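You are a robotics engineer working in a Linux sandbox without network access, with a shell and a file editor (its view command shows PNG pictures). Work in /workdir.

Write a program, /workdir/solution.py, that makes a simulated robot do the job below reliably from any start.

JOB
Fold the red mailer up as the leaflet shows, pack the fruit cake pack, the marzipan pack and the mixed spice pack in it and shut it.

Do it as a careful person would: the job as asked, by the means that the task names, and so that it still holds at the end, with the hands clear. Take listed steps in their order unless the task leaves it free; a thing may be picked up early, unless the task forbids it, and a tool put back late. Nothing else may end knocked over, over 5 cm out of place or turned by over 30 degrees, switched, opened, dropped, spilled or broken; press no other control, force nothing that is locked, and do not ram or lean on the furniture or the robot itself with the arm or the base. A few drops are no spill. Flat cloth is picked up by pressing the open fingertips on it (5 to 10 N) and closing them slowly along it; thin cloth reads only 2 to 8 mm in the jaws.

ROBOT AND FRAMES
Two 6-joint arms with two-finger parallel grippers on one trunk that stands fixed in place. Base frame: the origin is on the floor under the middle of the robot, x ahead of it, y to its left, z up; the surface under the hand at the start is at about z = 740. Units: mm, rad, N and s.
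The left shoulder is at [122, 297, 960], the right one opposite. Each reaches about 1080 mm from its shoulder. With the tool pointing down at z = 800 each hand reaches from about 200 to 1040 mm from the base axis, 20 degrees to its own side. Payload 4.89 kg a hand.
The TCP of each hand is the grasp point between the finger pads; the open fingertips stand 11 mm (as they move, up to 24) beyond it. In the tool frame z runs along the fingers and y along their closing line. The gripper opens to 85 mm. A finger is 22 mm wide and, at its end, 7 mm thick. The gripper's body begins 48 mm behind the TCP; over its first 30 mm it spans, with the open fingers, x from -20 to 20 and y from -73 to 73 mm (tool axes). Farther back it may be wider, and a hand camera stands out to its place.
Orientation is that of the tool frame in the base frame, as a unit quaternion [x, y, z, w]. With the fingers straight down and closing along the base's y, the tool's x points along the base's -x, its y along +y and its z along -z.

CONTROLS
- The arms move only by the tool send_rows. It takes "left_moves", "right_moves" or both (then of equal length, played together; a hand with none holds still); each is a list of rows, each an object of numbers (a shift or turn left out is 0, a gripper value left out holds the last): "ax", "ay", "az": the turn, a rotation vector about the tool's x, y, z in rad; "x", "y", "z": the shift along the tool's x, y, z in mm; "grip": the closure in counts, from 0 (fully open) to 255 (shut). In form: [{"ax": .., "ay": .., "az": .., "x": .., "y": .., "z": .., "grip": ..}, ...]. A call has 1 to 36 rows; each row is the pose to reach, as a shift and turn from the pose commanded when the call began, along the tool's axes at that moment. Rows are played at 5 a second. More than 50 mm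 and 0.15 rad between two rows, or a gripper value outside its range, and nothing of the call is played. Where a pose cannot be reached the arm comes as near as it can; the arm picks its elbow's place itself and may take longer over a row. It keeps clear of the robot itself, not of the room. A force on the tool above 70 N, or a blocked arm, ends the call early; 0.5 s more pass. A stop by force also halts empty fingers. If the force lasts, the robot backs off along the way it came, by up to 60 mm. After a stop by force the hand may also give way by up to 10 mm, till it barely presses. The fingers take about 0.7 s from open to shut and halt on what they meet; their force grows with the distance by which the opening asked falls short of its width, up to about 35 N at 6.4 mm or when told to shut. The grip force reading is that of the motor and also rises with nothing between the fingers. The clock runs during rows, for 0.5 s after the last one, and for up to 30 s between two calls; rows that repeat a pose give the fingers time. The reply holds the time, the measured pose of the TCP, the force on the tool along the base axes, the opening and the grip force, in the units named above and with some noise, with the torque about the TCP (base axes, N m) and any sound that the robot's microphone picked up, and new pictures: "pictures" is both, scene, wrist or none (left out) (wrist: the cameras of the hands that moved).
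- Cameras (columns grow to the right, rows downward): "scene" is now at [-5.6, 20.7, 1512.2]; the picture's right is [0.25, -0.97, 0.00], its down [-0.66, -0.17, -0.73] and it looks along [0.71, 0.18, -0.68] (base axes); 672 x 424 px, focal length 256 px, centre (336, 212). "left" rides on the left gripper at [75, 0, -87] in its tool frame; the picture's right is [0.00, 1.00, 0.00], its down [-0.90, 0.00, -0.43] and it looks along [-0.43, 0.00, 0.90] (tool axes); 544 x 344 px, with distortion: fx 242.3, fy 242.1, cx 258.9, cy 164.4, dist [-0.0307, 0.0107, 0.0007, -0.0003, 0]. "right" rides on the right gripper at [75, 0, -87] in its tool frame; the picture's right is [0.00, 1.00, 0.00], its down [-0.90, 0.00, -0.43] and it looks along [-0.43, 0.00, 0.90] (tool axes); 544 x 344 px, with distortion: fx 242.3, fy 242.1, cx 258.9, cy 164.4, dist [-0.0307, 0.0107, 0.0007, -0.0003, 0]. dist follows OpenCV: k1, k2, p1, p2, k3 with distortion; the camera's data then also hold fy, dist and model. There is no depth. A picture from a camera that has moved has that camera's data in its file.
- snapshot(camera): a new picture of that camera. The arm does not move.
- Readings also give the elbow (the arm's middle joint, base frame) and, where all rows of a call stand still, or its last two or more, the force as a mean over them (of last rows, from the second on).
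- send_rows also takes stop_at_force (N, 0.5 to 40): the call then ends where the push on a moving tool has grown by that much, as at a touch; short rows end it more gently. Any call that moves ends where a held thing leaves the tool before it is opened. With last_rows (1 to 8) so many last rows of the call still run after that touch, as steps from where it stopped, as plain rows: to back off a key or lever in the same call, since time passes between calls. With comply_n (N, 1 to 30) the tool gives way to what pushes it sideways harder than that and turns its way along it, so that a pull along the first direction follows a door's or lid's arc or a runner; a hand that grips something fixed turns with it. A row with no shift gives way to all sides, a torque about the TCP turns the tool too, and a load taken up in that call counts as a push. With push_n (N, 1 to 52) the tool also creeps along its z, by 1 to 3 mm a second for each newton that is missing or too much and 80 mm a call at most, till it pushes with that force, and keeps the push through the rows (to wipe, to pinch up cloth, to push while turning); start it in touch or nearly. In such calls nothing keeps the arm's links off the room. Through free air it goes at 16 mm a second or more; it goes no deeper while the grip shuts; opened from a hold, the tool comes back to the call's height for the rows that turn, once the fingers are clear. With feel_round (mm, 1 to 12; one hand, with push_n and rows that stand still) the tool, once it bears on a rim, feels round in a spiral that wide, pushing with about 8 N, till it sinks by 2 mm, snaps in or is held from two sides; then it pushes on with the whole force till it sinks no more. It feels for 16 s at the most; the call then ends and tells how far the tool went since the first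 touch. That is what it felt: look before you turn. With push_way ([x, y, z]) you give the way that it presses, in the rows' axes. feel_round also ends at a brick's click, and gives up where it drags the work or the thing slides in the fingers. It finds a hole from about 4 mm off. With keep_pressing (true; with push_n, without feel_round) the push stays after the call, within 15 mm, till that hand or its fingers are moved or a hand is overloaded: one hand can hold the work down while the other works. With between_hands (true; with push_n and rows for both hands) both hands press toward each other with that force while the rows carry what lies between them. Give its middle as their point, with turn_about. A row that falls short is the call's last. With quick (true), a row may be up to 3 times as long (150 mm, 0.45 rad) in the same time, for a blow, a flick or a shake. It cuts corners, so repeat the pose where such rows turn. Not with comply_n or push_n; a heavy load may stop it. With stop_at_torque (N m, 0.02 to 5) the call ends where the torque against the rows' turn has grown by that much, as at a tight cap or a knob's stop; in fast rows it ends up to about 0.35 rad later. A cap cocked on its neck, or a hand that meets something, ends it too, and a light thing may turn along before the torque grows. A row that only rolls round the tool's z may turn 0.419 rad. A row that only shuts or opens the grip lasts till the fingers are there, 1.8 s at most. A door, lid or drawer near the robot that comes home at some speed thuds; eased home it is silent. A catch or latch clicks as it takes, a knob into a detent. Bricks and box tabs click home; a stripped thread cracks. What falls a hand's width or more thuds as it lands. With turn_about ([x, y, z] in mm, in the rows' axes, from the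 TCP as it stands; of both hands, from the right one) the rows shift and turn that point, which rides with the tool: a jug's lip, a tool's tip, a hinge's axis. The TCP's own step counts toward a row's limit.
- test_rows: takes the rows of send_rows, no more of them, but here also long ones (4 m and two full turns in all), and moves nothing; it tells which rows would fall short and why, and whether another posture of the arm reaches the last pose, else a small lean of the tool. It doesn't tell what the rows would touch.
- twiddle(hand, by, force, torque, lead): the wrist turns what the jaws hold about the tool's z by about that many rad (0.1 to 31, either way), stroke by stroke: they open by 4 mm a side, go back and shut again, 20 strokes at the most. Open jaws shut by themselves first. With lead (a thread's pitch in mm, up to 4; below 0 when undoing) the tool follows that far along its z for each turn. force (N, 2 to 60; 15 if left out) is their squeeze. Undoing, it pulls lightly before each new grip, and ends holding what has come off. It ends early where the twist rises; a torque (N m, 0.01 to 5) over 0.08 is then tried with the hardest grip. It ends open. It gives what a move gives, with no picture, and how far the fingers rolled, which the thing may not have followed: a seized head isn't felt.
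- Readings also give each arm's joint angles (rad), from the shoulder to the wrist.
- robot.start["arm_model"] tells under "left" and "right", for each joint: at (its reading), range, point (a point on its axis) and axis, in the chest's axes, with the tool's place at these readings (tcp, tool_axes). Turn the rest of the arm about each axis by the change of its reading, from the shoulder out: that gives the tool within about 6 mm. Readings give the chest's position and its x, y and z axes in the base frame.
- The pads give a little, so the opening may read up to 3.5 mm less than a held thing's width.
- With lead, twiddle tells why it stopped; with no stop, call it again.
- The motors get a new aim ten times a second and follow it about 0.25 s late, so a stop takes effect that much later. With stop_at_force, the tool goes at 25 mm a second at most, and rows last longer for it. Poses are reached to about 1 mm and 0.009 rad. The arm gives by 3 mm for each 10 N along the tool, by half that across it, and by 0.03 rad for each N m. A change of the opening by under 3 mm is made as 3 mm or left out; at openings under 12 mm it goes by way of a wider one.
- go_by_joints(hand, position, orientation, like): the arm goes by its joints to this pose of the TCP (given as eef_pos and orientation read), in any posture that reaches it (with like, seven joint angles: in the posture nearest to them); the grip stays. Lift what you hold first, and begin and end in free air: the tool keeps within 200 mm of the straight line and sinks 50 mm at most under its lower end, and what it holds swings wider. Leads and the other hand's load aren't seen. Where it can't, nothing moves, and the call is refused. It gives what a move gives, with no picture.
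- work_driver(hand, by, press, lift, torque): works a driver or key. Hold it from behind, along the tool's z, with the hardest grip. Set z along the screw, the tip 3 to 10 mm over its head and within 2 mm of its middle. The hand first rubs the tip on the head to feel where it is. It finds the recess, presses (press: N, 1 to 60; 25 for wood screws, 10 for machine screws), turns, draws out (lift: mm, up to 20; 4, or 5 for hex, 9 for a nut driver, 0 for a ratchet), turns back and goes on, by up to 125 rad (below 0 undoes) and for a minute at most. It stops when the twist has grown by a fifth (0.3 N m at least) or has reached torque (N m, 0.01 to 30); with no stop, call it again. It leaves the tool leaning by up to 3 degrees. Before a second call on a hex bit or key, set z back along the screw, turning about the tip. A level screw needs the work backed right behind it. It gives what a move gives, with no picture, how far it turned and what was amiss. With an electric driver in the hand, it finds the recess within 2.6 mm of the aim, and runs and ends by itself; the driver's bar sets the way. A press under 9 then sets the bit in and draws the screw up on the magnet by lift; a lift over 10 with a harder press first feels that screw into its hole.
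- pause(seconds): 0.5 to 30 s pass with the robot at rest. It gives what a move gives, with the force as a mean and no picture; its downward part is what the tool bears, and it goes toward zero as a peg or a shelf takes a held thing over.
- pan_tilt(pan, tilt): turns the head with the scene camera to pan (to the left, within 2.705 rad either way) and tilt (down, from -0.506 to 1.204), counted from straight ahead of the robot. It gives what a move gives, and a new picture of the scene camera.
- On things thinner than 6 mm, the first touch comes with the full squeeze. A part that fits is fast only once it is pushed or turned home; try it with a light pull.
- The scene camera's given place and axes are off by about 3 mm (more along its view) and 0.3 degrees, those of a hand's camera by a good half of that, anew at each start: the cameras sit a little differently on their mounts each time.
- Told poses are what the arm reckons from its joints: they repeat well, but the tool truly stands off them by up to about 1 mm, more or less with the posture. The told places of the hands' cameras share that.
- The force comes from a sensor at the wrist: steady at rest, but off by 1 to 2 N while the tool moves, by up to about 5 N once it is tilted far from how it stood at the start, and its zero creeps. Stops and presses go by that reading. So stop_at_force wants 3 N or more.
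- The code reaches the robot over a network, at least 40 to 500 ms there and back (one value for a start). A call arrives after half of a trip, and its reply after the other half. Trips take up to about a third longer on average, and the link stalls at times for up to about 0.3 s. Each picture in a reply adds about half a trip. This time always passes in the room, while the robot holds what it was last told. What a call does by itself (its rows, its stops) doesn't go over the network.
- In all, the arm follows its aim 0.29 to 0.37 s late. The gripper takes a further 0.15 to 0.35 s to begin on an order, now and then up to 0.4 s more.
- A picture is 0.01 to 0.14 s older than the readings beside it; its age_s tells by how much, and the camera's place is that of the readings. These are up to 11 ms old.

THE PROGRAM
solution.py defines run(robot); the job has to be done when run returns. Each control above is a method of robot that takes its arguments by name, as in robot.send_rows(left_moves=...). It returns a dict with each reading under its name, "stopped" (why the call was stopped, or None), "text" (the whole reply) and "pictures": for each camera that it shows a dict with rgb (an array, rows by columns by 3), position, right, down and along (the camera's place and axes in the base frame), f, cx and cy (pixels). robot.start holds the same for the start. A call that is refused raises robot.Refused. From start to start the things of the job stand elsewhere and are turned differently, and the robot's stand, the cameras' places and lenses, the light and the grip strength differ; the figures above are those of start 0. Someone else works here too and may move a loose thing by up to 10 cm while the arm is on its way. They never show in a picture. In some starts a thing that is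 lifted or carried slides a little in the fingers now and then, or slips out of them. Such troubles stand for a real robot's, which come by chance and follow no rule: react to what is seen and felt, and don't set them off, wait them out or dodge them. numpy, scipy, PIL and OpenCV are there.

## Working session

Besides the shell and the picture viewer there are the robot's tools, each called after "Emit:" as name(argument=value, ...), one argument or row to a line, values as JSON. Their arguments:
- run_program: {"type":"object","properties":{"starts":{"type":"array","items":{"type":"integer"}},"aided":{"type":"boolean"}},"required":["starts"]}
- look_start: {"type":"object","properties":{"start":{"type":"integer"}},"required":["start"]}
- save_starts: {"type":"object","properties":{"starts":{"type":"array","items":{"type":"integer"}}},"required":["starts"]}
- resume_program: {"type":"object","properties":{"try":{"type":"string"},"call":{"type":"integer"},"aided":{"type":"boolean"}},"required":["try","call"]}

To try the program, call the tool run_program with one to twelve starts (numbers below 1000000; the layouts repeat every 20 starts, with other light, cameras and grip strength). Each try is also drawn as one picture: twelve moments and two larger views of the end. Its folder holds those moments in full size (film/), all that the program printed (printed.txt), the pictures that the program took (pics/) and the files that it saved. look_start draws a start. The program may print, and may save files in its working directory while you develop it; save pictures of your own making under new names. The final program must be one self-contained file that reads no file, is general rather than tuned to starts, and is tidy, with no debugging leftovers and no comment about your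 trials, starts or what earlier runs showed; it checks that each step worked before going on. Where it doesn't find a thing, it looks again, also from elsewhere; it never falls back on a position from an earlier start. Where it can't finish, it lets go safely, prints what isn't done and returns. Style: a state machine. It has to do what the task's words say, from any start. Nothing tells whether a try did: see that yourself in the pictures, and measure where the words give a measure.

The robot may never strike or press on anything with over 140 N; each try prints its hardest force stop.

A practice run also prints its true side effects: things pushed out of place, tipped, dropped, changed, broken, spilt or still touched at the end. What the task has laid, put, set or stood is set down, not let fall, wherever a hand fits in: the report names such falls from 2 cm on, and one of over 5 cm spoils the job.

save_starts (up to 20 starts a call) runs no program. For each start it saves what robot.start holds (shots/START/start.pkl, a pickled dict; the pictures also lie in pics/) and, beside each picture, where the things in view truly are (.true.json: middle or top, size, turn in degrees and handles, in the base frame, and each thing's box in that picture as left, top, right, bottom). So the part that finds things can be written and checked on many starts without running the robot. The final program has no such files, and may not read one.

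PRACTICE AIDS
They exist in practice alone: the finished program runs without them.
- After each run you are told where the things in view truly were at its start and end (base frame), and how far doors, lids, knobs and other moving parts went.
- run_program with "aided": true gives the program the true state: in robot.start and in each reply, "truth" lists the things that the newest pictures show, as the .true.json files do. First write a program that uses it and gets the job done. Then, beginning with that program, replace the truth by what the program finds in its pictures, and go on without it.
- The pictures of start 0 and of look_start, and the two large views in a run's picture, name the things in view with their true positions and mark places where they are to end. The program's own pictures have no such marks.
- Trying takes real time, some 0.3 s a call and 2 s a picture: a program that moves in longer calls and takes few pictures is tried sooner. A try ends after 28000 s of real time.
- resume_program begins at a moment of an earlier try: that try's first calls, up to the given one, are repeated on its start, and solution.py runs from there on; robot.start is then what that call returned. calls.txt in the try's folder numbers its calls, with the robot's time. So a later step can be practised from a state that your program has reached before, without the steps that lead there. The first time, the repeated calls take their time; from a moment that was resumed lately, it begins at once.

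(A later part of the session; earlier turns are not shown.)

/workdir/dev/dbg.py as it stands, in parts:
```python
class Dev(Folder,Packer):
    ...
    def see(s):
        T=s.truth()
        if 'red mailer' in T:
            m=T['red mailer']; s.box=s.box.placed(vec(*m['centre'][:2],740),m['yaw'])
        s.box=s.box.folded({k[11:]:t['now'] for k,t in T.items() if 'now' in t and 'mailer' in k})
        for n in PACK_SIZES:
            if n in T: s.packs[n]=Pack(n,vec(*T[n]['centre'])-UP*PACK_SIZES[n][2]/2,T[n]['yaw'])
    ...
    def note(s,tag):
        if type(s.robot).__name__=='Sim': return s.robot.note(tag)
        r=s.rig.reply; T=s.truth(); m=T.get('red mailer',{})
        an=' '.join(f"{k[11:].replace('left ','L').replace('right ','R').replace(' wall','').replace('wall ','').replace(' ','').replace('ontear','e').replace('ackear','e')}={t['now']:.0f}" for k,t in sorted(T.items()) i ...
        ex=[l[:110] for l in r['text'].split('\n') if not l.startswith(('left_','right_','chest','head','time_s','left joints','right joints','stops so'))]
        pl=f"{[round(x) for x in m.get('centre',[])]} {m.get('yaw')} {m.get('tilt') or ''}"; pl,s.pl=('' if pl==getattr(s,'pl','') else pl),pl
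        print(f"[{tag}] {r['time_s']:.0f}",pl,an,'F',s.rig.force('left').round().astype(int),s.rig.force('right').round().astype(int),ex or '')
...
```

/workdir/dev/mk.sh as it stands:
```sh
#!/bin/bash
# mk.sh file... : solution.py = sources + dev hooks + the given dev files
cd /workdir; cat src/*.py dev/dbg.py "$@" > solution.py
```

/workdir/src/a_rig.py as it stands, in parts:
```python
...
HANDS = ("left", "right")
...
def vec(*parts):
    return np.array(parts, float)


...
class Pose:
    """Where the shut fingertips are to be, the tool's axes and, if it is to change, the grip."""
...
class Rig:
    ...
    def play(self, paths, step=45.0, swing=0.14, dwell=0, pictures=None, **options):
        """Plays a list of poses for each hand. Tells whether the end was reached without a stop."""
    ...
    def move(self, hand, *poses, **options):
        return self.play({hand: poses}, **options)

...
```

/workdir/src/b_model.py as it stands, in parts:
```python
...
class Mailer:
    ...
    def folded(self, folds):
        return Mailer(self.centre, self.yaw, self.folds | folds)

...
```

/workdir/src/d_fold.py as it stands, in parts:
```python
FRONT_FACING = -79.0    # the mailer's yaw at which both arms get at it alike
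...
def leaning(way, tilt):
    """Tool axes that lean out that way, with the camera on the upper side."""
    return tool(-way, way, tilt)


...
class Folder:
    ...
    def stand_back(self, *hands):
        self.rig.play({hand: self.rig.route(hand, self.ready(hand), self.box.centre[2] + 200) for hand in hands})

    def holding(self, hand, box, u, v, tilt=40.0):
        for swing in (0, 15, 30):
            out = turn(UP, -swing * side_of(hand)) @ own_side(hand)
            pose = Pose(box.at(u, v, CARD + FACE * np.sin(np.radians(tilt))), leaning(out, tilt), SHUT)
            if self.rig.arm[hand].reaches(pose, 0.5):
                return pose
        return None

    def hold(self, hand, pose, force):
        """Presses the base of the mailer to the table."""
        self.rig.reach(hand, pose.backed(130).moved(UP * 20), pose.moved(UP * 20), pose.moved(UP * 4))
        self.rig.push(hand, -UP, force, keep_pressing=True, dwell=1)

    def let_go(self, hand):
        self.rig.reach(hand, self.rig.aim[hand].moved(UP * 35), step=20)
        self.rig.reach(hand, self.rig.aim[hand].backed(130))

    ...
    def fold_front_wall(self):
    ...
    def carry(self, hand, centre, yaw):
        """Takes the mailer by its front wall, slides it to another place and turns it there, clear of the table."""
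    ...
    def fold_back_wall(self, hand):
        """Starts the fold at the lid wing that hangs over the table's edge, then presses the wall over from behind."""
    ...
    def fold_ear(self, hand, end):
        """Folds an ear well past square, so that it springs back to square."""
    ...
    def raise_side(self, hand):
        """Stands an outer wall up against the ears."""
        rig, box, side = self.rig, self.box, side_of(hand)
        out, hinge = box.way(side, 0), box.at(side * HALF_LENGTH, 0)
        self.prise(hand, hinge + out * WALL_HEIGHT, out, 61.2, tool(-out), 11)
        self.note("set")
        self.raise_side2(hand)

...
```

View /workdir/start0/pics/000_scene.png

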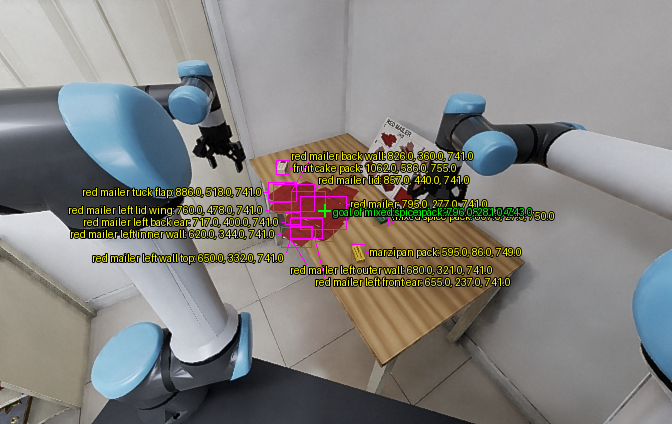

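```bash
cd /workdir; cat dev/sim.py; ls runs/026_start9 runs/017_start9; sed -n 15,30p runs/017_start9/calls.txt
```

```text
"""Rough offline model of the cell, for designing motions."""
import numpy as np, mujoco, cv2, pickle, copy
from scipy.spatial.transform import Rotation as Rot
from scipy.spatial import ConvexHull
unit=lambda v: np.asarray(v,float)/np.linalg.norm(v)
exec(open('/workdir/dev/kin.py').read())
sym=lambda P:P+[(-u,v) for u,v in P[::-1]]
PAN={'base':(None,None,None,0,sym([(93.4,-58.9),(93.4,58.9)])),
 'front wall':('base',(0,-58.9),(-1,0),180,sym([(90,-116.2),(90,-58.9)])),
 'back wall':('base',(0,58.9),(1,0),180,sym([(90,58.9),(90,117)])),
 'lid':('back wall',(0,117),(1,0),164,sym([(82,117),(82,231.6)])),
 'tuck flap':('lid',(0,231.6),(1,0),152,sym([(76,231.6),(76,268),(71,279),(60,283.5)]))}
for n,s in(('right',1),('left',-1)):
    m=lambda P:[(s*u,v) for u,v in P]
    PAN[n+' front ear']=('front wall',(s*90,0),(0,-s),52,m([(90,-62),(141,-62),(143.5,-64.5),(143.5,-98.5),(119,-112),(90,-114.2)]))
    PAN[n+' back ear']=('back wall',(s*90,0),(0,-s),52,m([(90,62),(141,62),(143.5,64.5),(143.5,99),(119,112.5),(90,115)]))
    PAN[n+' outer wall']=('base',(s*93.4,0),(0,-s),119,m([(93.4,-60),(151.5,-60),(151.5,60),(93.4,60)]))
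    PAN[n+' wall top']=(n+' outer wall',(s*151.5,0),(0,-s),112,m([(151.5,-56),(158.2,-56),(158.2,56),(151.5,56)]))
    PAN[n+' inner wall']=(n+' wall top',(s*158.2,0),(0,-s),112,m([(158.2,-55.7),(212.7,-53),(212.7,53),(158.2,55.7)]))
    PAN[n+' lid wing']=('lid',(s*82,0),(0,-s),105,m([(82,120),(94,124),(108,136),(120,152),(129.5,168),(129.5,208),(82,225)]))
PACKS={'fruit cake pack':((96,44,30),.08,(230,220,190)),'marzipan pack':((72,34,18),.04,(220,190,40)),'mixed spice pack':((56,36,20),.02,(30,130,60))}
def f(v,k=1e-3): return ' '.join(f'{x*k:.6g}' for x in np.ravel(v))
def prism(P,ax,a,b):
    return np.array([np.insert(np.array(p,float),ax,t) for p in P for t in(a,b)])
def circ(r,n=12,c=(0,0)): return [(c[0]+r*np.cos(t),c[1]+r*np.sin(t)) for t in np.arange(n)*2*np.pi/n]
def bar(a,b,r): return circ(r,8,a)+circ(r,8,b)
class Sim:
    class Refused(Exception): pass
    def __init__(s,start=12,pos=(690,20),yaw=-90,edge=600,packs=None,rest=None,ratio=1.,table=None):
        s.args=dict(start=start,pos=pos,yaw=yaw,edge=edge,packs=packs,rest=rest,ratio=ratio,table=table)
        st=pickle.load(open(f'/workdir/shots/{start}/start.pkl','rb')); s.st=st; s.ratio=ratio
        s.arm={h:Arm(st['arm_model'][h],np.array(st['chest position'])) for h in('left','right')}
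        s.q={h:s.arm[h].q0.copy() for h in s.arm}; s.verts={}; s.col={}; meshes=[]
        def geom(name,V,col,cls,mass=None):
            s.verts[name]=np.array(V,float); s.col[name]=col; meshes.append(f'<mesh name="{name}" vertex="{f(V)}"/>')
            return f'<geom name="{name}" type="mesh" mesh="{name}" class="{cls}"'+(f' mass="{mass}"' if mass else '')+'/>'
        def panel(n):
            par,pv,ax,L,P=PAN[n]; V=prism(P,2,-1.5,1.5); area=ConvexHull(P).volume
            x=f'<body name="{n}">' if par else f'<body name="{n}" pos="{f([*pos,741.5])}" euler="0 0 {np.radians(yaw)}"><freejoint name="base"/>'
            if par: x+=f'<joint name="{n}" pos="{f([*pv,0])}" axis="{ax[0]} {ax[1]} 0" damping="{L*2e-5}" armature="3e-5"/>'
            x+=geom(n,V,(190,40,40) if par else (150,30,30),'card',area*5e-7)
            return x+''.join(panel(k) for k in PAN if PAN[k][0]==n)+'</body>'
        body=panel('base'); eq=act=exc=''
        for n in('left','right'):
            exc+=f'<exclude body1="{n} outer wall" body2="{n} inner wall"/>'
        for h in('left','right'):
            p=st[h+'_eef_pos']; c=(90,110,200) if h=='left' else (90,170,110); cl='g'+h[0]
            body+=f'<body name="{h}_m" mocap="true" pos="{f(p)}" quat="0 0 1 0"><site name="{h}_m"/></body>'
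            body+=f'<body name="{h}" pos="{f(p)}" quat="0 0 1 0" gravcomp="1"><joint name="{h}" type="free"/><site name="{h}"/><inertial pos="0 0 0" mass="1.5" diaginertia=".01 .01 .01"/>'
            body+=geom(h+'_palm',prism([(-28,-49),(28,-49),(42,-80),(38,-98),(-38,-98),(-42,-80)],0,-19,19),c,cl)
            body+=geom(h+'_can',prism(circ(38),2,-95,-215),c,cl)+geom(h+'_plug',prism([(-33,-22),(-54,-22),(-54,22),(-33,22)],2,-80,-125),c,cl)
            body+=geom(h+'_cam',prism([(63,-93),(83,-82),(100,-104),(78,-116)],1,-22,22),c,cl)+geom(h+'_stalk',prism(bar((36,-120),(70,-103),5),1,-10,10),c,cl)
            for k in(1,-1):
                n=f'{h}{k}'; m=lambda P:[(k*y,z) for y,z in P]; I='<inertial pos="0 0 0" mass=".02" diaginertia="1e-5 1e-5 1e-5"/>'
                body+=f'<body name="{n}a" gravcomp="1">{I}<joint name="{n}a" pos="{f([0,k*13.2,-78])}" axis="{k} 0 0" armature=".002" damping=".3"/>'
                body+=geom(n+'_link',prism(m(bar((13.2,-78),(38,-48.5),6)),0,-19,19),c,cl)+geom(n+'_link2',prism(m(bar((38,-48.5),(50.2,-34),5.5)),0,-14.5,14.5),c,cl)
                body+=f'<body name="{n}f" gravcomp="1">{I}<joint name="{n}f" pos="{f([0,k*50.2,-34])}" axis="{k} 0 0" armature=".002"/>'
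                body+=geom(n+'_pad',prism(m([(42.5,-27),(49.4,-27),(49.4,10.5),(42.5,10.5)]),0,-11,11),(200,200,200),cl)
                body+=geom(n+'_back',prism(m([(49,-28),(55.5,-28),(54,4),(49,4)]),0,-8,8),c,cl)
                body+=geom(n+'_heel',prism(m([(46,-28),(56,-26),(70,-34),(74,-41),(68,-46),(48,-38)]),0,-13,13),c,cl)+'</body></body>'
                body+=f'<body name="{n}b" gravcomp="1">{I}<joint name="{n}b" pos="{f([0,k*30.6,-84])}" axis="{k} 0 0" armature=".002"/>'
                body+=geom(n+'_coupler',prism(m(bar((62.1,-88),(67.8,-40.3),6)),0,-8,8),c,cl)+geom(n+'_driver',prism(m(bar((30.6,-84),(62,-82),8)),0,-12,12),c,cl)+'</body>'
                eq+=f'<joint joint1="{n}f" joint2="{n}a" polycoef="0 -1 0 0 0" solref=".004 1" solimp=".99 .999 .001"/><joint joint1="{n}b" joint2="{n}a" solref=".004 1" solimp=".99 .999 .001"/>'
            body+='</body>'; eq+=f'<joint joint1="{h}1a" joint2="{h}-1a" solref=".004 1" solimp=".99 .999 .001"/>'
            for g,k,d in(('1 0 0 0 0 0',4000,130),('0 1 0 0 0 0',4000,130),('0 0 1 0 0 0',2400,100),('0 0 0 1 0 0',33,1),('0 0 0 0 1 0',33,1),('0 0 0 0 0 1',33,1)):
                act+=f'<position site="{h}" refsite="{h}_m" gear="{g}" kp="{k}" kv="{d}"/>'
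            act+=f'<position name="{h}" joint="{h}1a" kp="60" forcerange="-3.8 3.8"/>'
        for n,(x,y,a) in (packs or {}).items():
            sz,ms,c=PACKS[n]; V=prism([(i*sz[0]/2,j*sz[1]/2) for i,j in((1,1),(1,-1),(-1,-1),(-1,1))],2,-sz[2]/2,sz[2]/2)
            body+=f'<body name="{n}" pos="{f([x,y,740+sz[2]/2])}" euler="0 0 {np.radians(a)}"><freejoint/>{geom(n,V,c,"pack",ms)}</body>'
        s.packs=list(packs or {})
        tc,ta=table or ((edge+350,310),0); s.table=(tc,ta)
        xml=f'''<mujoco><compiler angle="radian"/><option timestep=".002" integrator="implicitfast" cone="elliptic" impratio="30"/>
<default><geom solref=".006 1" solimp=".95 .99 .001" friction=".7"/><default class="card"><geom priority="2" solref=".008 1" friction=".45" contype="1" conaffinity="15"/></default>
<default class="pack"><geom contype="1" conaffinity="15"/></default>
<default class="gl"><geom contype="2" conaffinity="13"/></default><default class="gr"><geom contype="4" conaffinity="11"/></default></default>
<asset>{''.join(meshes)}</asset><worldbody><geom name="table" type="box" pos="{f([*tc,725])}" euler="0 0 {np.radians(ta)}" size=".35 .61 .015" contype="8" conaffinity="7"/>{body}</worldbody>
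<contact>{exc}</contact><equality>{eq}</equality><actuator>{act}</actuator></mujoco>'''
        s.m=mujoco.MjModel.from_xml_string(xml); s.d=mujoco.MjData(s.m)
        s.cr=[n for n in PAN if n!='base']; s.jid=np.array([s.m.joint(n).id for n in s.cr]); s.qa=s.m.jnt_qposadr[s.jid]
        s.My=np.array([PAN[n][3]*.9e-3 for n in s.cr]); s.rest=np.radians([(rest or {}).get(n,0.) for n in s.cr]); s.top=np.abs(s.rest)/.6
        s.d.qpos[s.qa]=s.rest; s.held=np.zeros(len(s.cr)); s.click={}
        s.cmd={h:(np.array(st[h+'_eef_pos']),np.diag([-1.,1,-1])) for h in s.arm}; s.g={h:0. for h in s.arm}; s.gnow=dict(s.g)
        s.hull={}
        for n,V in s.verts.items():
            H=ConvexHull(V); F={}
            for sx,e in zip(H.simplices,H.equations): F.setdefault(tuple(np.round(e,3)),set()).update(sx)
            s.hull[n]=[]
            for e,ids in F.items():
                P=V[list(ids)]; c=P.mean(0); a=unit(P[0]-c); b=np.cross(e[:3],a); s.hull[n].append((P[np.argsort(np.arctan2((P-c)@b,(P-c)@a))],np.array(e[:3])))
        s.frames=[]; s.touch={}; s.minel={h:9 for h in s.arm}; s.warn=set(); s.fmax=0
        mujoco.mj_forward(s.m,s.d); s.creases(); s.start=s.reply()
    def save(s,fn): pickle.dump((s.args,{k:getattr(s,k) for k in('q','rest','top','held','click','cmd','g','gnow')},{k:getattr(s.d,k).copy() for k in('qpos','qvel','ctrl','mocap_pos','mocap_quat')},s.d.time),open(fn,'wb'))
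    @staticmethod
    def load(fn):
        a,x,d,t=pickle.load(open(fn,'rb')); s=Sim(**a); s.__dict__.update(x); s.d.time=t
        for k,v in d.items(): getattr(s.d,k)[:]=v
        s.creases(); mujoco.mj_forward(s.m,s.d); s.start=s.reply(); return s
    def creases(s,dt=.02):
        q=s.d.qpos[s.qa]; s.top=np.maximum(s.top,np.abs(q)); span=np.maximum(np.radians(17),np.radians(10.5)+.38*s.top)/s.ratio
        s.rest=np.clip(s.rest,q-span,q+span); lim=span*.92
        s.rest+=(np.clip(s.rest,q-lim,q+lim)-s.rest)*dt/2.5
        k=s.My/.162*(.29-.07*np.minimum(1,s.top/1.75))/span; r=s.rest.copy()
        for n in('left','right'):
            i=[s.cr.index(n+x) for x in(' outer wall',' wall top',' inner wall')]
            if np.degrees(q[i[1]]+q[i[2]])>177 and abs(np.degrees(q[i].sum())-270)<8 and n not in s.click: s.click[n]=s.d.time
            if n in s.click: r[i]=np.pi/2; k[i]=2
        s.m.jnt_stiffness[s.jid]=k; s.m.qpos_spring[s.qa]=r
    def pose(s,n): b=s.d.body(n); return b.xpos*1e3,b.xmat.reshape(3,3).copy()
    def force(s,h):
        F=np.zeros(3); w=np.zeros(6); root=s.m.body(h).id
        for i,c in enumerate(s.d.contact):
            r=[s.m.body_rootid[s.m.geom_bodyid[g]]==root for g in(c.geom1,c.geom2)]
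            if r[0]!=r[1]:
                mujoco.mj_contactForce(s.m,s.d,i,w); F+=c.frame.reshape(3,3).T@w[:3]*(1 if r[1] else -1)
                k=(s.m.geom(c.geom1).name,s.m.geom(c.geom2).name); k=k if r[0] else k[::-1]
                if w[0]>.2: k=(k[0][0]+'_'+k[0].split('_')[1],k[1]); s.touch[k]=max(s.touch.get(k,0),w[0])
        s.fmax=max(s.fmax,np.linalg.norm(F)); return F
    def tick(s):
        for i,h in enumerate(('left','right')):
            p,R=s.cmd[h]; s.d.mocap_pos[i]=p/1e3; s.d.mocap_quat[i]=np.roll(Rot.from_matrix(R).as_quat(),1)
            s.gnow[h]+=np.clip(s.g[h]-s.gnow[h],-7,7); y=(85*(1-s.gnow[h]/255)-(6 if s.gnow[h]>=255 else 0))/2-5.5
            s.d.ctrl[7*i+6]=np.arcsin(37/57.5)-np.arcsin(y/57.5)
        s.creases(); mujoco.mj_step(s.m,s.d,10)
    def width(s,h): return 2*(57.5*np.sin(np.arcsin(37/57.5)-s.d.joint(h+'1a').qpos[0])+5.5)
    def reply(s,stopped=None,text=''):
        r=dict(time_s=round(s.d.time,1),stopped=stopped,text=text,pictures={},arm_model=s.st['arm_model']); r['chest position']=s.st['chest position']
        for h in s.arm:
            p,R=s.pose(h); r[h+'_eef_pos']=p.round(1).tolist(); r[h+'_orientation']=Rot.from_matrix(R).as_quat().tolist(); r[h+'_ft_force']=s.force(h).round(1).tolist()
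            r[h+'_gripper_width']=round(s.width(h),1); r[h+'_joint angles']=np.insert(s.q[h],2,0).tolist(); r[h+'_finger_force']=0
        T=[]
        for n in['base']+s.packs:
            p,R=s.pose(n); T.append(dict(name='red mailer' if n=='base' else n,centre=p.round(1).tolist(),yaw=round(np.degrees(np.arctan2(R[1,0],R[0,0])),1),tilt=round(np.degrees(np.arccos(min(1,R[2,2])))),size=(PACKS.get(n) or [0])[0]))
        T+=[dict(name='red mailer '+n,now=round(float(np.degrees(a)),1)) for n,a in zip(s.cr,s.d.qpos[s.qa])]; r['truth']=T
        return r
    def links(s,h):
        p,R,P,X=s.arm[h].fk(s.q[h]); n=X[1]*(1 if (P[1]-P[0])@X[1]>0 else -1)
        return [(P[1],P[2]+n*138,58),(P[2],P[3],45),(P[3]-n*30,P[4],42),(P[4]-unit(P[5]-P[4])*45,P[5],42),(P[5]-R[:,2]*55,p-R[:,2]*200,42)]
    def check(s):
        L={h:s.links(h)+[(s.cmd[h][0]-s.cmd[h][1][:,2]*200,s.cmd[h][0]-s.cmd[h][1][:,2]*110,40)] for h in s.arm}; t=np.linspace(0,1,9)[:,None]
        for i,(a,b,r) in enumerate(L['left']):
            for j,(c,d,q) in enumerate(L['right']):
                if np.linalg.norm((a+t*(b-a))[:,None]-(c+t*(d-c))[None],axis=-1).min()<r+q+15: s.warn.add(f'arms near {i}-{j}')
        for h in L:
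            for i,(a,b,r) in enumerate(L[h][1:]):
                if min(a[2],b[2])-r<750: s.warn.add(f'{h} link {i+1} low')
    def pause(s,seconds):
        for _ in range(int(seconds/.02)): s.tick()
        return s.reply()
    def send_rows(s,left_moves=None,right_moves=None,pictures=None,stop_at_force=None,push_n=None,push_way=(0,0,1),**kw):
        mv={h:r for h,r in(('left',left_moves),('right',right_moves)) if r}; c0=dict(s.cmd); F0={h:s.force(h) for h in mv}; stop=None; text=''; off=np.zeros(3)
        if push_n:
            push_n*=.85; ph=next(iter(mv)); way=c0[ph][1]@unit(push_way); Ff=-s.force(ph)@way
            for k in range(300):
                Ff+=(-s.force(ph)@way-Ff)*.3
                if Ff>.6*push_n: break
                off+=way*np.clip(push_n-Ff,-10,10)*.02*1.5; s.cmd[ph]=(c0[ph][0]+off,c0[ph][1]); s.tick()
        for i in range(len(next(iter(mv.values())))):
            a=dict(s.cmd); b={}; n=10
            for h in mv:
                r=mv[h][i]; p,R=c0[h]; b[h]=(p+off+R@[r.get(k,0) for k in'xyz'],R@Rot.from_rotvec([r.get(k,0) for k in('ax','ay','az')]).as_matrix())
                s.g[h]=r.get('grip',s.g[h]); s.q[h],e=s.arm[h].ik(*b[h],s.q[h]); s.minel[h]=min(s.minel[h],s.q[h][2])
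                if e>1: s.warn.add(f'{h} UNREACHABLE q={s.q[h].round(1)[[2,4,5]]}')
                if stop_at_force: n=max(n,int(np.linalg.norm(b[h][0]-a[h][0])/.5))
            s.check(); w={h:Rot.from_matrix(a[h][1].T@b[h][1]).as_rotvec() for h in mv}
            for k in range(1,n+1):
                for h in mv: s.cmd[h]=(a[h][0]+(b[h][0]-a[h][0])*k/n,a[h][1]@Rot.from_rotvec(w[h]*k/n).as_matrix())
                if push_n:
                    Ff+=(-s.force(ph)@way-Ff)*.3; d=way*np.clip(push_n-Ff,-10,10)*.02*1.5; off+=d
                    a[ph]=(a[ph][0]+d,a[ph][1]); b[ph]=(b[ph][0]+d,b[ph][1])
                s.tick()
                if stop_at_force or k%3==0:
                    F={h:s.force(h) for h in s.arm}
                    if any(np.linalg.norm(F[h])>70 for h in F): stop='force above 70 N'
                    if stop_at_force and any(np.linalg.norm(F[h]-F0[h])>stop_at_force for h in mv): stop='stopped in row: the force on the tool changed by as much as was asked'
                if stop: break
            if stop:
                for h in s.arm: s.cmd[h]=(s.pose(h)[0]+(s.cmd[h][0]-s.pose(h)[0])*.3,s.cmd[h][1])
                break
            if getattr(s,'film',0) and i%s.film==s.film-1: s.shot()
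        for _ in range(25):
            if push_n and not stop: Ff+=(-s.force(ph)@way-Ff)*.3; s.cmd[ph]=(s.cmd[ph][0]+way*np.clip(push_n-Ff,-10,10)*.02*1.5,s.cmd[ph][1])
            s.tick()
        if stop and '70' in stop and getattr(s,'strict',1): s.note('CRASH'); s.sheet('v2.png',[(0,1,-.2),(1,0,-.2),(0,0,-1)],cols=4,last=4,scale=.5); raise SystemExit
        return s.reply(stop,text)
    def polys(s):
        out=[]
        for n,H in s.hull.items():
            b=s.m.geom_bodyid[s.m.geom(n).id]; p=s.d.xpos[b]*1e3; R=s.d.xmat[b].reshape(3,3)
            out+=[(P@R.T+p,R@N,s.col[n]) for P,N in H]
        return out
    def shot(s,tag=''): s.frames.append((s.polys(),s.pose('base'),f'{s.d.time:.1f} {tag}'))
    def render(s,fr,view,W=320,H=250,scale=.8,centre=(0,0,60)):
        polys,(c,Rb),tag=fr; yaw=np.arctan2(Rb[1,0],Rb[0,0]); M=Rot.from_euler('z',yaw).as_matrix()
        z=M@unit(view); x=unit(np.cross(z,[0,0,1])) if abs(z[2])<.99 else M[:,0]; y=np.cross(z,x); C=np.array([x,y,z]); o=np.r_[c[:2],740]+M@np.array(centre,float)
        im=np.full((H,W,3),245,'u1'); zb=np.full((H,W),1e9); Y,X=np.mgrid[:H,:W]
        tc,ta=s.table; T=Rot.from_euler('z',ta,degrees=True).apply([[-350,-610,0],[350,-610,0],[350,610,0],[-350,610,0]])+[*tc,740]
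        px=lambda Q:Q[:,:2]*scale+[W/2,H/2]
        cv2.fillPoly(im,[px((T-o)@C.T).astype('i4')],(225,205,170))
        for P,N,col in polys:
            n=C@N
            if n[2]>-.01: continue
            Q=(P-o)@C.T; q=px(Q); x0,y0=np.maximum(q.min(0).astype(int)-1,0); x1,y1=np.minimum(q.max(0).astype(int)+2,[W,H])
            if x1<=x0 or y1<=y0: continue
            mk=np.zeros((y1-y0,x1-x0),'u1'); pp=[((q-[x0,y0])*16).astype('i4')]; cv2.fillPoly(mk,pp,1,8,4); cv2.polylines(mk,pp,True,2,1,8,4)
            D=np.clip((n@Q[0]-n[0]*(X[y0:y1,x0:x1]-W/2)/scale-n[1]*(Y[y0:y1,x0:x1]-H/2)/scale)/n[2],Q[:,2].min(),Q[:,2].max())
            ok=(mk>0)&(D<zb[y0:y1,x0:x1]); zb[y0:y1,x0:x1][ok]=D[ok]; sh=.75+.35*abs(N@unit([.3,.5,1]))
            im[y0:y1,x0:x1][ok]=np.clip(np.array(col)*sh,0,255); im[y0:y1,x0:x1][ok&(mk==2)]=np.array(col)*.4
        cv2.putText(im,tag,(3,12),0,.4,(0,0,0)); cv2.rectangle(im,(0,0),(W-1,H-1),(0,0,0)); return im
    def sheet(s,fn,views,cols=5,last=15,**kw):
        fr=s.frames[-4:] if last==4 else s.frames if len(s.frames)<=last else [s.frames[int(i)] for i in np.linspace(0,len(s.frames)-1,last)]
        ims=[np.vstack([s.render(x,v,**kw) for v in views]) for x in fr]; ims+=[ims[0]*0]*(-len(ims)%cols)
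        cv2.imwrite(fn,np.vstack([np.hstack(ims[i:i+cols]) for i in range(0,len(ims),cols)])[...,::-1])
    def note(s,tag,shot=True):
        r=s.reply(); m=r['truth'][0]
        an={n.replace('left ','L').replace('right ','R').replace(' wall','').replace('wall ','').replace(' ',''):round(float(np.degrees(a))) for n,a in zip(s.cr,s.d.qpos[s.qa]) if abs(a)>.03}
        print(f"[{tag}] t={r['time_s']}",m['centre'],m['yaw'],f"tilt{m['tilt']}",' '.join(f'{k}={v}' for k,v in an.items()),'|',' '.join(f'{a}>{b.replace("left ","L").replace("right ","R").replace(" ","")}:{v:.0f}' for (a,b),v in s.touch.items()),f'| Fmax {s.fmax:.0f} elbow {min(s.minel.values()):.2f}',sorted(s.warn)[:3] or '',s.click or '')
        s.touch={}; s.warn=set(); s.minel={h:9 for h in s.arm}; s.fmax=0
        if shot: s.shot(tag)
runs/017_start9:
calls.txt
film
film.png
pics
printed.txt
solution.py

runs/026_start9:
aim.txt
calls.txt
film
film.png
printed.txt
solution.py
15 30.4 s send_rows
16 33.9 s send_rows
17 35.0 s send_rows
18 36.9 s send_rows
19 37.9 s send_rows
20 42.8 s send_rows
21 48.6 s send_rows
22 50.9 s send_rows
23 52.0 s send_rows
24 58.0 s send_rows
25 60.1 s send_rows
26 61.2 s send_rows
27 62.2 s send_rows
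28 63.9 s send_rows
29 65.6 s send_rows
30 66.7 s send_rows
```

```bash
cd /workdir; cat > dev/e16.py <<'E'
def run(robot):
    j=Dev(robot); rig=j.rig
    j.fold_front_wall(); rig.move('right',Pose((520,-250,1000),leaning(vec(0,-1,0),30))); j.see(); j.note('front')
    if j.box.folds['front wall']<70: return
    W=vec(690,160,740)
    print(j.carry('left',W,165)); j.see(); j.stand_back('left','right'); j.see(); j.note('moved')
    j.fold_back_wall('right'); j.see(); j.stand_back('right'); j.see(); j.note('back')
    if j.box.folds['back wall']<70: return
    print(j.carry('left',W,FRONT_FACING)); j.see(); j.stand_back('left','right'); j.see(); j.note('moved')
E
dev/mk.sh dev/e16.py; cat dev/p.sh
```

```text
#!/bin/bash
d=$(ls -d /workdir/runs/* | tail -1); echo $d; grep -v '^STOP stopped in' $d/printed.txt | cut -c1-${1:-260}
```

Emit:
resume_program(
  try="runs/017_start9",
  call=21,
  aided=true,
)

```text
start 9: the program ran to its end; ended at 181 s after 44 calls; force stops 0; side effects: none; picture: runs/027_start9/film.png
truly, at the start (base frame, mm): red mailer middle [774.0, 333.0, 741.0], turned 180.0 degrees; fruit cake pack middle [796.0, 608.0, 755.0], turned 11.0 degrees; red mailer inside top [774.0, 329.0, 743.0], turned 180.0 degrees; marzipan pack middle [631.0, 66.0, 749.0], turned 81.0 degrees; mixed spice pack middle [733.0, 4.0, 750.0], turned 159.0 degrees; red mailer right front ear middle [658.0, 420.0, 741.0], turned to -0.0 degrees (shut 90.0, open 0.0); red mailer right inner wall middle [587.0, 333.0, 741.0], turned to -0.0 degrees (shut 90.0, open 0.0); red mailer right wall top middle [619.0, 333.0, 741.0], turned to -0.0 degrees (shut 90.0, open 0.0); red mailer right lid wing middle [669.0, 157.0, 741.0], turned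 to 0.0 degrees (shut 90.0, open 0.0); red mailer right outer wall middle [651.0, 333.0, 741.0], turned to -0.0 degrees (shut 90.0, open 0.0); red mailer tuck flap middle [772.0, 75.0, 741.0], turned to -0.0 degrees (shut 90.0, open 0.0); red mailer lid middle [773.0, 158.0, 741.0], turned to -0.0 degrees (shut 90.0, open 0.0); red mailer right back ear middle [657.0, 246.0, 741.0], turned to 0.0 degrees (shut 90.0, open 0.0); red mailer front wall middle [774.0, 420.0, 741.0], turned to 0.0 degrees (shut 90.0, open 0.0)
truly, at the end (base frame, mm): red mailer middle [690.0, 159.0, 741.0], turned -79.0 degrees; fruit cake pack middle [796.0, 608.0, 755.0], turned 11.0 degrees; red mailer inside top [694.0, 160.0, 743.0], turned -79.0 degrees; marzipan pack middle [650.0, -189.0, 749.0], turned 0.0 degrees; mixed spice pack middle [650.0, -259.0, 750.0], turned -180.0 degrees; red mailer right lid wing middle [821.0, 82.0, 843.0], turned to 27.0 degrees (shut 90.0, open 0.0); red mailer left lid wing middle [789.0, 284.0, 836.0], turned to 0.0 degrees (shut 90.0, open 0.0); red mailer left inner wall middle [655.0, 343.0, 742.0], turned to -0.0 degrees (shut 90.0, open 0.0); red mailer right inner wall middle [726.0, -24.0, 742.0], turned to -0.0 degrees (shut 90.0, open 0.0); red mailer left wall top middle [661.0, 311.0, 742.0], turned to -0.0 degrees (shut 90.0, open 0.0); red mailer left front ear middle [600.0, 259.0, 769.0], turned to -19.4 degrees (shut 90.0, open 0.0); red mailer right wall top middle [720.0, 7.0, 742.0], turned to -0.0 degrees (shut 90.0, open 0.0); red mailer right front ear middle [644.0, 34.0, 769.0], turned to -19.4 degrees (shut 90.0, open 0.0); red mailer left back ear middle [738.0, 287.0, 767.0], turned to -8.2 degrees (shut 90.0,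 open 0.0); red mailer right back ear middle [782.0, 59.0, 767.0], turned to -8.2 degrees (shut 90.0, open 0.0); red mailer left outer wall middle [667.0, 280.0, 742.0], turned to 0.4 degrees (shut 90.0, open 0.0)
truly, parts that move: red mailer right front ear turns from 90 (shut) to 0 (open) degrees: -0 at the start, -44.9 to -0 on the way, -19.4 at the end; red mailer right inner wall turns from 90 (shut) to 0 (open) degrees: -0 at the start, -0 to -0 on the way, -0 at the end; red mailer right wall top turns from 90 (shut) to 0 (open) degrees: -0 at the start, -0 to -0 on the way, -0 at the end; red mailer right lid wing turns from 90 (shut) to 0 (open) degrees: 0 at the start, 0 to 53.8 on the way, 27 at the end; red mailer right outer wall turns from 90 (shut) to 0 (open) degrees: -0 at the start, -0 to 0.3 on the way, 0.2 at the end; red mailer tuck flap turns from 90 (shut) to 0 (open) degrees: -0 at the start, -0 to -0 on the way, -0 at the end; red mailer lid turns from 90 (shut) to 0 (open) degrees: -0 at the start, -59.1 to 7.5 on the way, -28.9 at the end; red mailer right back ear turns from 90 (shut) to 0 (open) degrees: 0 at the start, -23.4 to 0.1 on the way, -8.2 at the end
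[set] 72 [774, 332, 741] 180.0  front=24 F [0 0 1] [-7 -2 34] 
[over] 80  front=151 Lfre=-45 Rfre=-45 F [-2  6  9] [-6 -3 33] 
[front] 88 [774, 332, 742] 180.0  front=86 Lfre=-19 Rfre=-19 F [0 0 0] [0 2 0] 
[pinched] 97  front=90 F [0 0 0] [0 1 1] 
[lifted] 100 [689, 161, 749] 180.0 2 front=64 F [ 0  0 -1] [0 1 1] 
[carried] 104 [689, 160, 742] 165.0  front=90 F [0 1 0] [0 1 1] 
True
[moved] 110 [690, 160, 742] 165.0  front=86 F [0 2 0] [0 2 2] 
[started] 127 [690, 160, 741] 165.0  back=82 front=84 lid=8 Rlidwing=53 F [-8  1 34] [-2  0  1] 
[over] 145 [692, 161, 741] 165.0  back=145 Lbe=-23 lid=-59 Rbe=-23 Rlidwing=27 F [-3  4 34] [ -6 -12  18] 
[back] 158 [691, 161, 742] 165.0  back=76 lid=-29 Rbe=-8 F [0 1 0] [0 2 2] 
[pinched] 166 [691, 160, 742] 165.0  front=90 Lbe=-8 F [0 0 0] [-1  2  2] 
[lifted] 168 [691, 161, 746] 165.0 4 back=73 front=62 F [0 0 0] [-1  3  2] 
[carried] 175 [691, 159, 742] -79.0  front=90 F [-1  0  2] [-1  3  2] 
True
[moved] 181 [690, 159, 741] -79.0   F [-1  1  0] [-1  2  2]
```

```bash
cd /workdir; tail -3 runs/027_start9/calls.txt
```

```text
63 174.9 s send_rows
64 177.2 s send_rows
65 180.6 s send_rows
```

View /workdir/runs/027_start9/film.png

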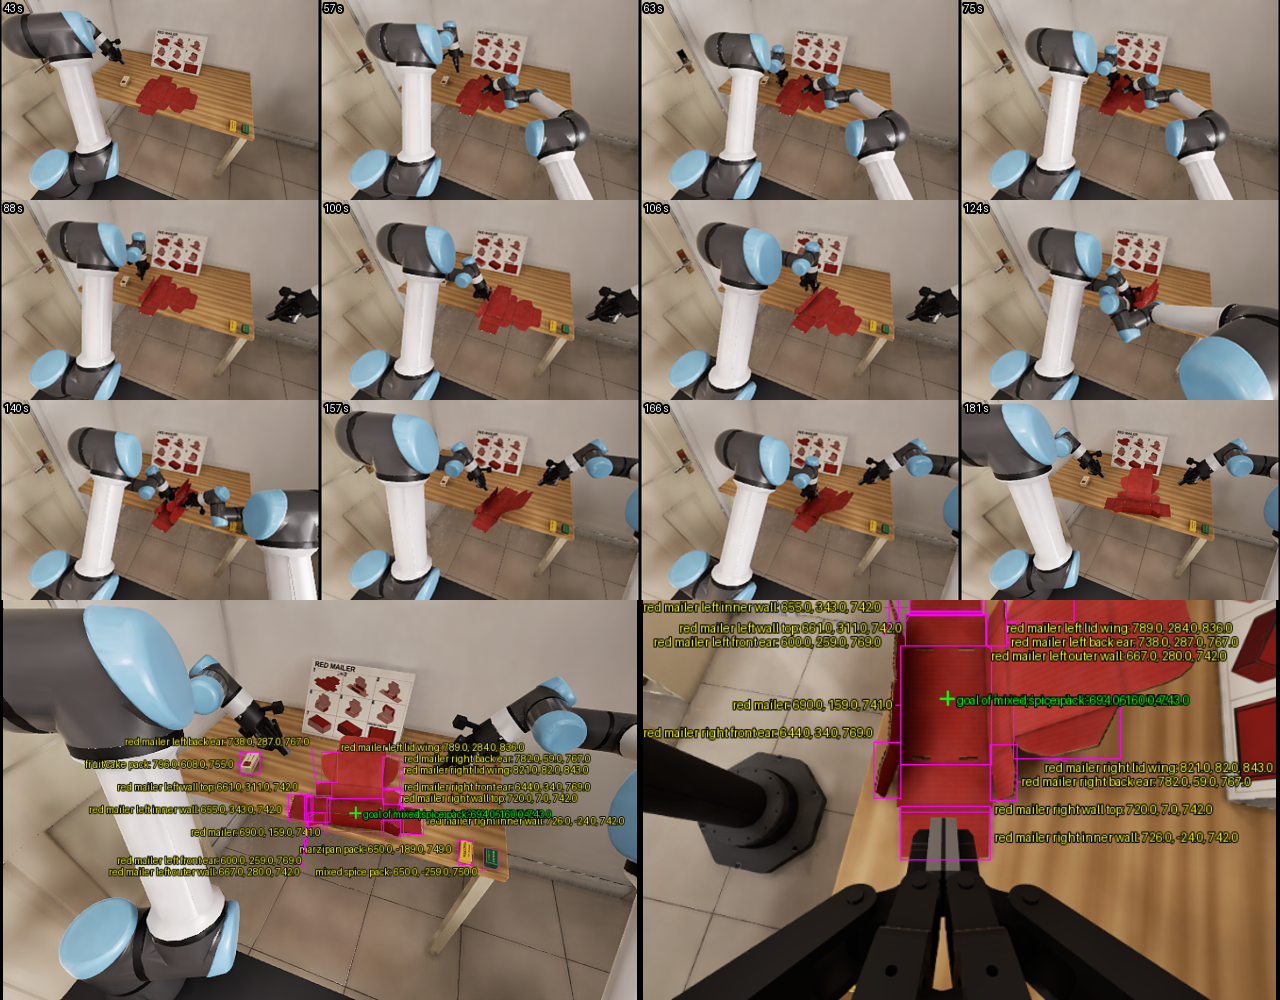

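```bash
cd /workdir; cat > dev/e17.py <<'E'
def run(robot):
    j=Dev(robot); rig=j.rig
    j.box=j.box.folded({'front wall':86,'back wall':76})
    j.hold('left',j.holding('left',j.box,-25,0),20)
    j.fold_ear('right','back'); j.note('e'); j.see(); j.fold_ear('right','front'); j.note('e'); j.let_go('left')
    j.hold('right',j.holding('right',j.box,25,0,35),25); j.see()
    j.fold_ear('left','back'); j.note('e'); j.fold_ear('left','front'); j.see(); j.note('ears')
    j.raise_side('left'); j.let_go('right');j.note('x'); j.see()
    j.hold('left',j.holding('left',j.box,-25,0,35),25)
    j.raise_side('right'); j.note('x'); j.see()
    j.let_go('left'); j.stand_back('left','right'); j.note('x')
    rig.play({h:[rig.aim[h]] for h in HANDS},pictures='both')
E
dev/mk.sh dev/e17.py
```

```text
(no output)
```

Emit:
resume_program(
  try="runs/027_start9",
  call=65,
  aided=true,
)

```text
start 9: the program ran to its end; ended at 312 s after 54 calls; force stops 0; side effects: none; picture: runs/028_start9/film.png
truly, at the start (base frame, mm): red mailer middle [774.0, 333.0, 741.0], turned 180.0 degrees; fruit cake pack middle [796.0, 608.0, 755.0], turned 11.0 degrees; red mailer inside top [774.0, 329.0, 743.0], turned 180.0 degrees; marzipan pack middle [631.0, 66.0, 749.0], turned 81.0 degrees; mixed spice pack middle [733.0, 4.0, 750.0], turned 159.0 degrees; red mailer right front ear middle [658.0, 420.0, 741.0], turned to -0.0 degrees (shut 90.0, open 0.0); red mailer right inner wall middle [587.0, 333.0, 741.0], turned to -0.0 degrees (shut 90.0, open 0.0); red mailer right wall top middle [619.0, 333.0, 741.0], turned to -0.0 degrees (shut 90.0, open 0.0); red mailer right lid wing middle [669.0, 157.0, 741.0], turned to 0.0 degrees (shut 90.0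, open 0.0); red mailer right outer wall middle [651.0, 333.0, 741.0], turned to -0.0 degrees (shut 90.0, open 0.0); red mailer tuck flap middle [772.0, 75.0, 741.0], turned to -0.0 degrees (shut 90.0, open 0.0); red mailer lid middle [773.0, 158.0, 741.0], turned to -0.0 degrees (shut 90.0, open 0.0); red mailer right back ear middle [657.0, 246.0, 741.0], turned to 0.0 degrees (shut 90.0, open 0.0); red mailer front wall middle [774.0, 420.0, 741.0], turned to 0.0 degrees (shut 90.0, open 0.0)
truly, at the end (base frame, mm): red mailer middle [692.0, 160.0, 741.0], turned -79.0 degrees; fruit cake pack middle [796.0, 608.0, 755.0], turned 11.0 degrees; red mailer inside top [696.0, 161.0, 743.0], turned -79.0 degrees; marzipan pack middle [650.0, -189.0, 749.0], turned 0.0 degrees; mixed spice pack middle [650.0, -259.0, 750.0], turned -180.0 degrees; red mailer right inner wall middle [719.0, 20.0, 819.0], turned to 21.4 degrees (shut 90.0, open 0.0); red mailer left inner wall middle [665.0, 304.0, 816.0], turned to 20.7 degrees (shut 90.0, open 0.0); red mailer right wall top middle [717.0, 30.0, 789.0], turned to 1.4 degrees (shut 90.0, open 0.0); red mailer left wall top middle [667.0, 292.0, 787.0], turned to 1.1 degrees (shut 90.0, open 0.0); red mailer right lid wing middle [836.0, 85.0, 835.0], turned to 26.9 degrees (shut 90.0, open 0.0); red mailer left lid wing middle [803.0, 286.0, 827.0], turned to 0.0 degrees (shut 90.0, open 0.0); red mailer right outer wall middle [713.0, 50.0, 764.0], turned to 50.4 degrees (shut 90.0, open 0.0); red mailer left outer wall middle [671.0, 271.0, 763.0], turned to 47.5 degrees (shut 90.0, open 0.0); red mailer right back ear middle [756.0, 81.0, 778.0], turned to 89.9 degrees (shut 90.0, open 0.0); red mailer right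 front ear middle [668.0, 64.0, 776.0], turned to 90.5 degrees (shut 90.0, open 0.0); red mailer left back ear middle [723.0, 256.0, 778.0], turned to 93.4 degrees (shut 90.0, open 0.0)
truly, parts that move: red mailer right front ear turns from 90 (shut) to 0 (open) degrees: -0 at the start, -44.9 to 156.3 on the way, 90.5 at the end; red mailer right inner wall turns from 90 (shut) to 0 (open) degrees: -0 at the start, -0 to 49.1 on the way, 21.4 at the end; red mailer right wall top turns from 90 (shut) to 0 (open) degrees: -0 at the start, -0 to 14.8 on the way, 1.4 at the end; red mailer right lid wing turns from 90 (shut) to 0 (open) degrees: 0 at the start, 0 to 53.8 on the way, 26.9 at the end; red mailer right outer wall turns from 90 (shut) to 0 (open) degrees: -0 at the start, -0.1 to 95.8 on the way, 50.4 at the end; red mailer tuck flap turns from 90 (shut) to 0 (open) degrees: -0 at the start, -0 to -0 on the way, -0 at the end; red mailer lid turns from 90 (shut) to 0 (open) degrees: -0 at the start, -59.1 to 7.5 on the way, -28.9 at the end; red mailer right back ear turns from 90 (shut) to 0 (open) degrees: 0 at the start, -23.4 to 156.7 on the way, 89.9 at the end
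[right back ear over] 194 [691, 159, 741] -79.0  back=67 front=86 Lbe=-8 Lfre=-19 lid=-29 Rbe=156 Rlidwing=27 F [-4  0 20] [-1  1  2] 
[e] 198  Rbe=90 Rfre=-19 F [-4  1 20] [0 2 1] 
[right front ear over] 208  front=76 Rfre=156 F [-3  1 20] [1 2 2] 
[e] 210  Rfre=90 F [-3  2 20] [-1  2  2] 
[left back ear over] 228 [691, 160, 741] -79.0  back=64 Lbe=160 F [-1  2  0] [-6  1 24] 
[e] 230  Lbe=94 F [-1  2 -1] [-5  0 24] 
[left front ear over] 241  front=73 Lfre=163 F [0 2 0] [-4  2 25] 
[ears] 243  Lfre=95 F [ 0  1 -1] [-4  2 25] 
[set] 257 [692, 159, 741] -79.0  Linner=20 F [0 0 0] [-4 -1 26] 
[raised] 268  Lbe=104 Lfre=111 Linner=29 Louter=96 Ltop=7 F [0 4 1] [-3  0 25] 
[x] 273  Lbe=94 Lfre=95 Linner=21 Louter=51 Ltop=1 F [-1  2  0] [-1  2  1] 
[set] 292 [692, 160, 741] -79.0  Louter=48 Rinner=20 F [-6  5 25] [-1  0  0] 
[raised] 302  Rbe=103 Rfre=109 Rinner=31 Router=96 Rtop=7 F [-4  4 24] [0 1 2] 
[x] 306  Rbe=90 Rfre=90 Rinner=22 Rtop=1 F [-4  3 24] [-1  2  1] 
[x] 311  Router=50 F [ 0  1 -1] [0 2 1]
```

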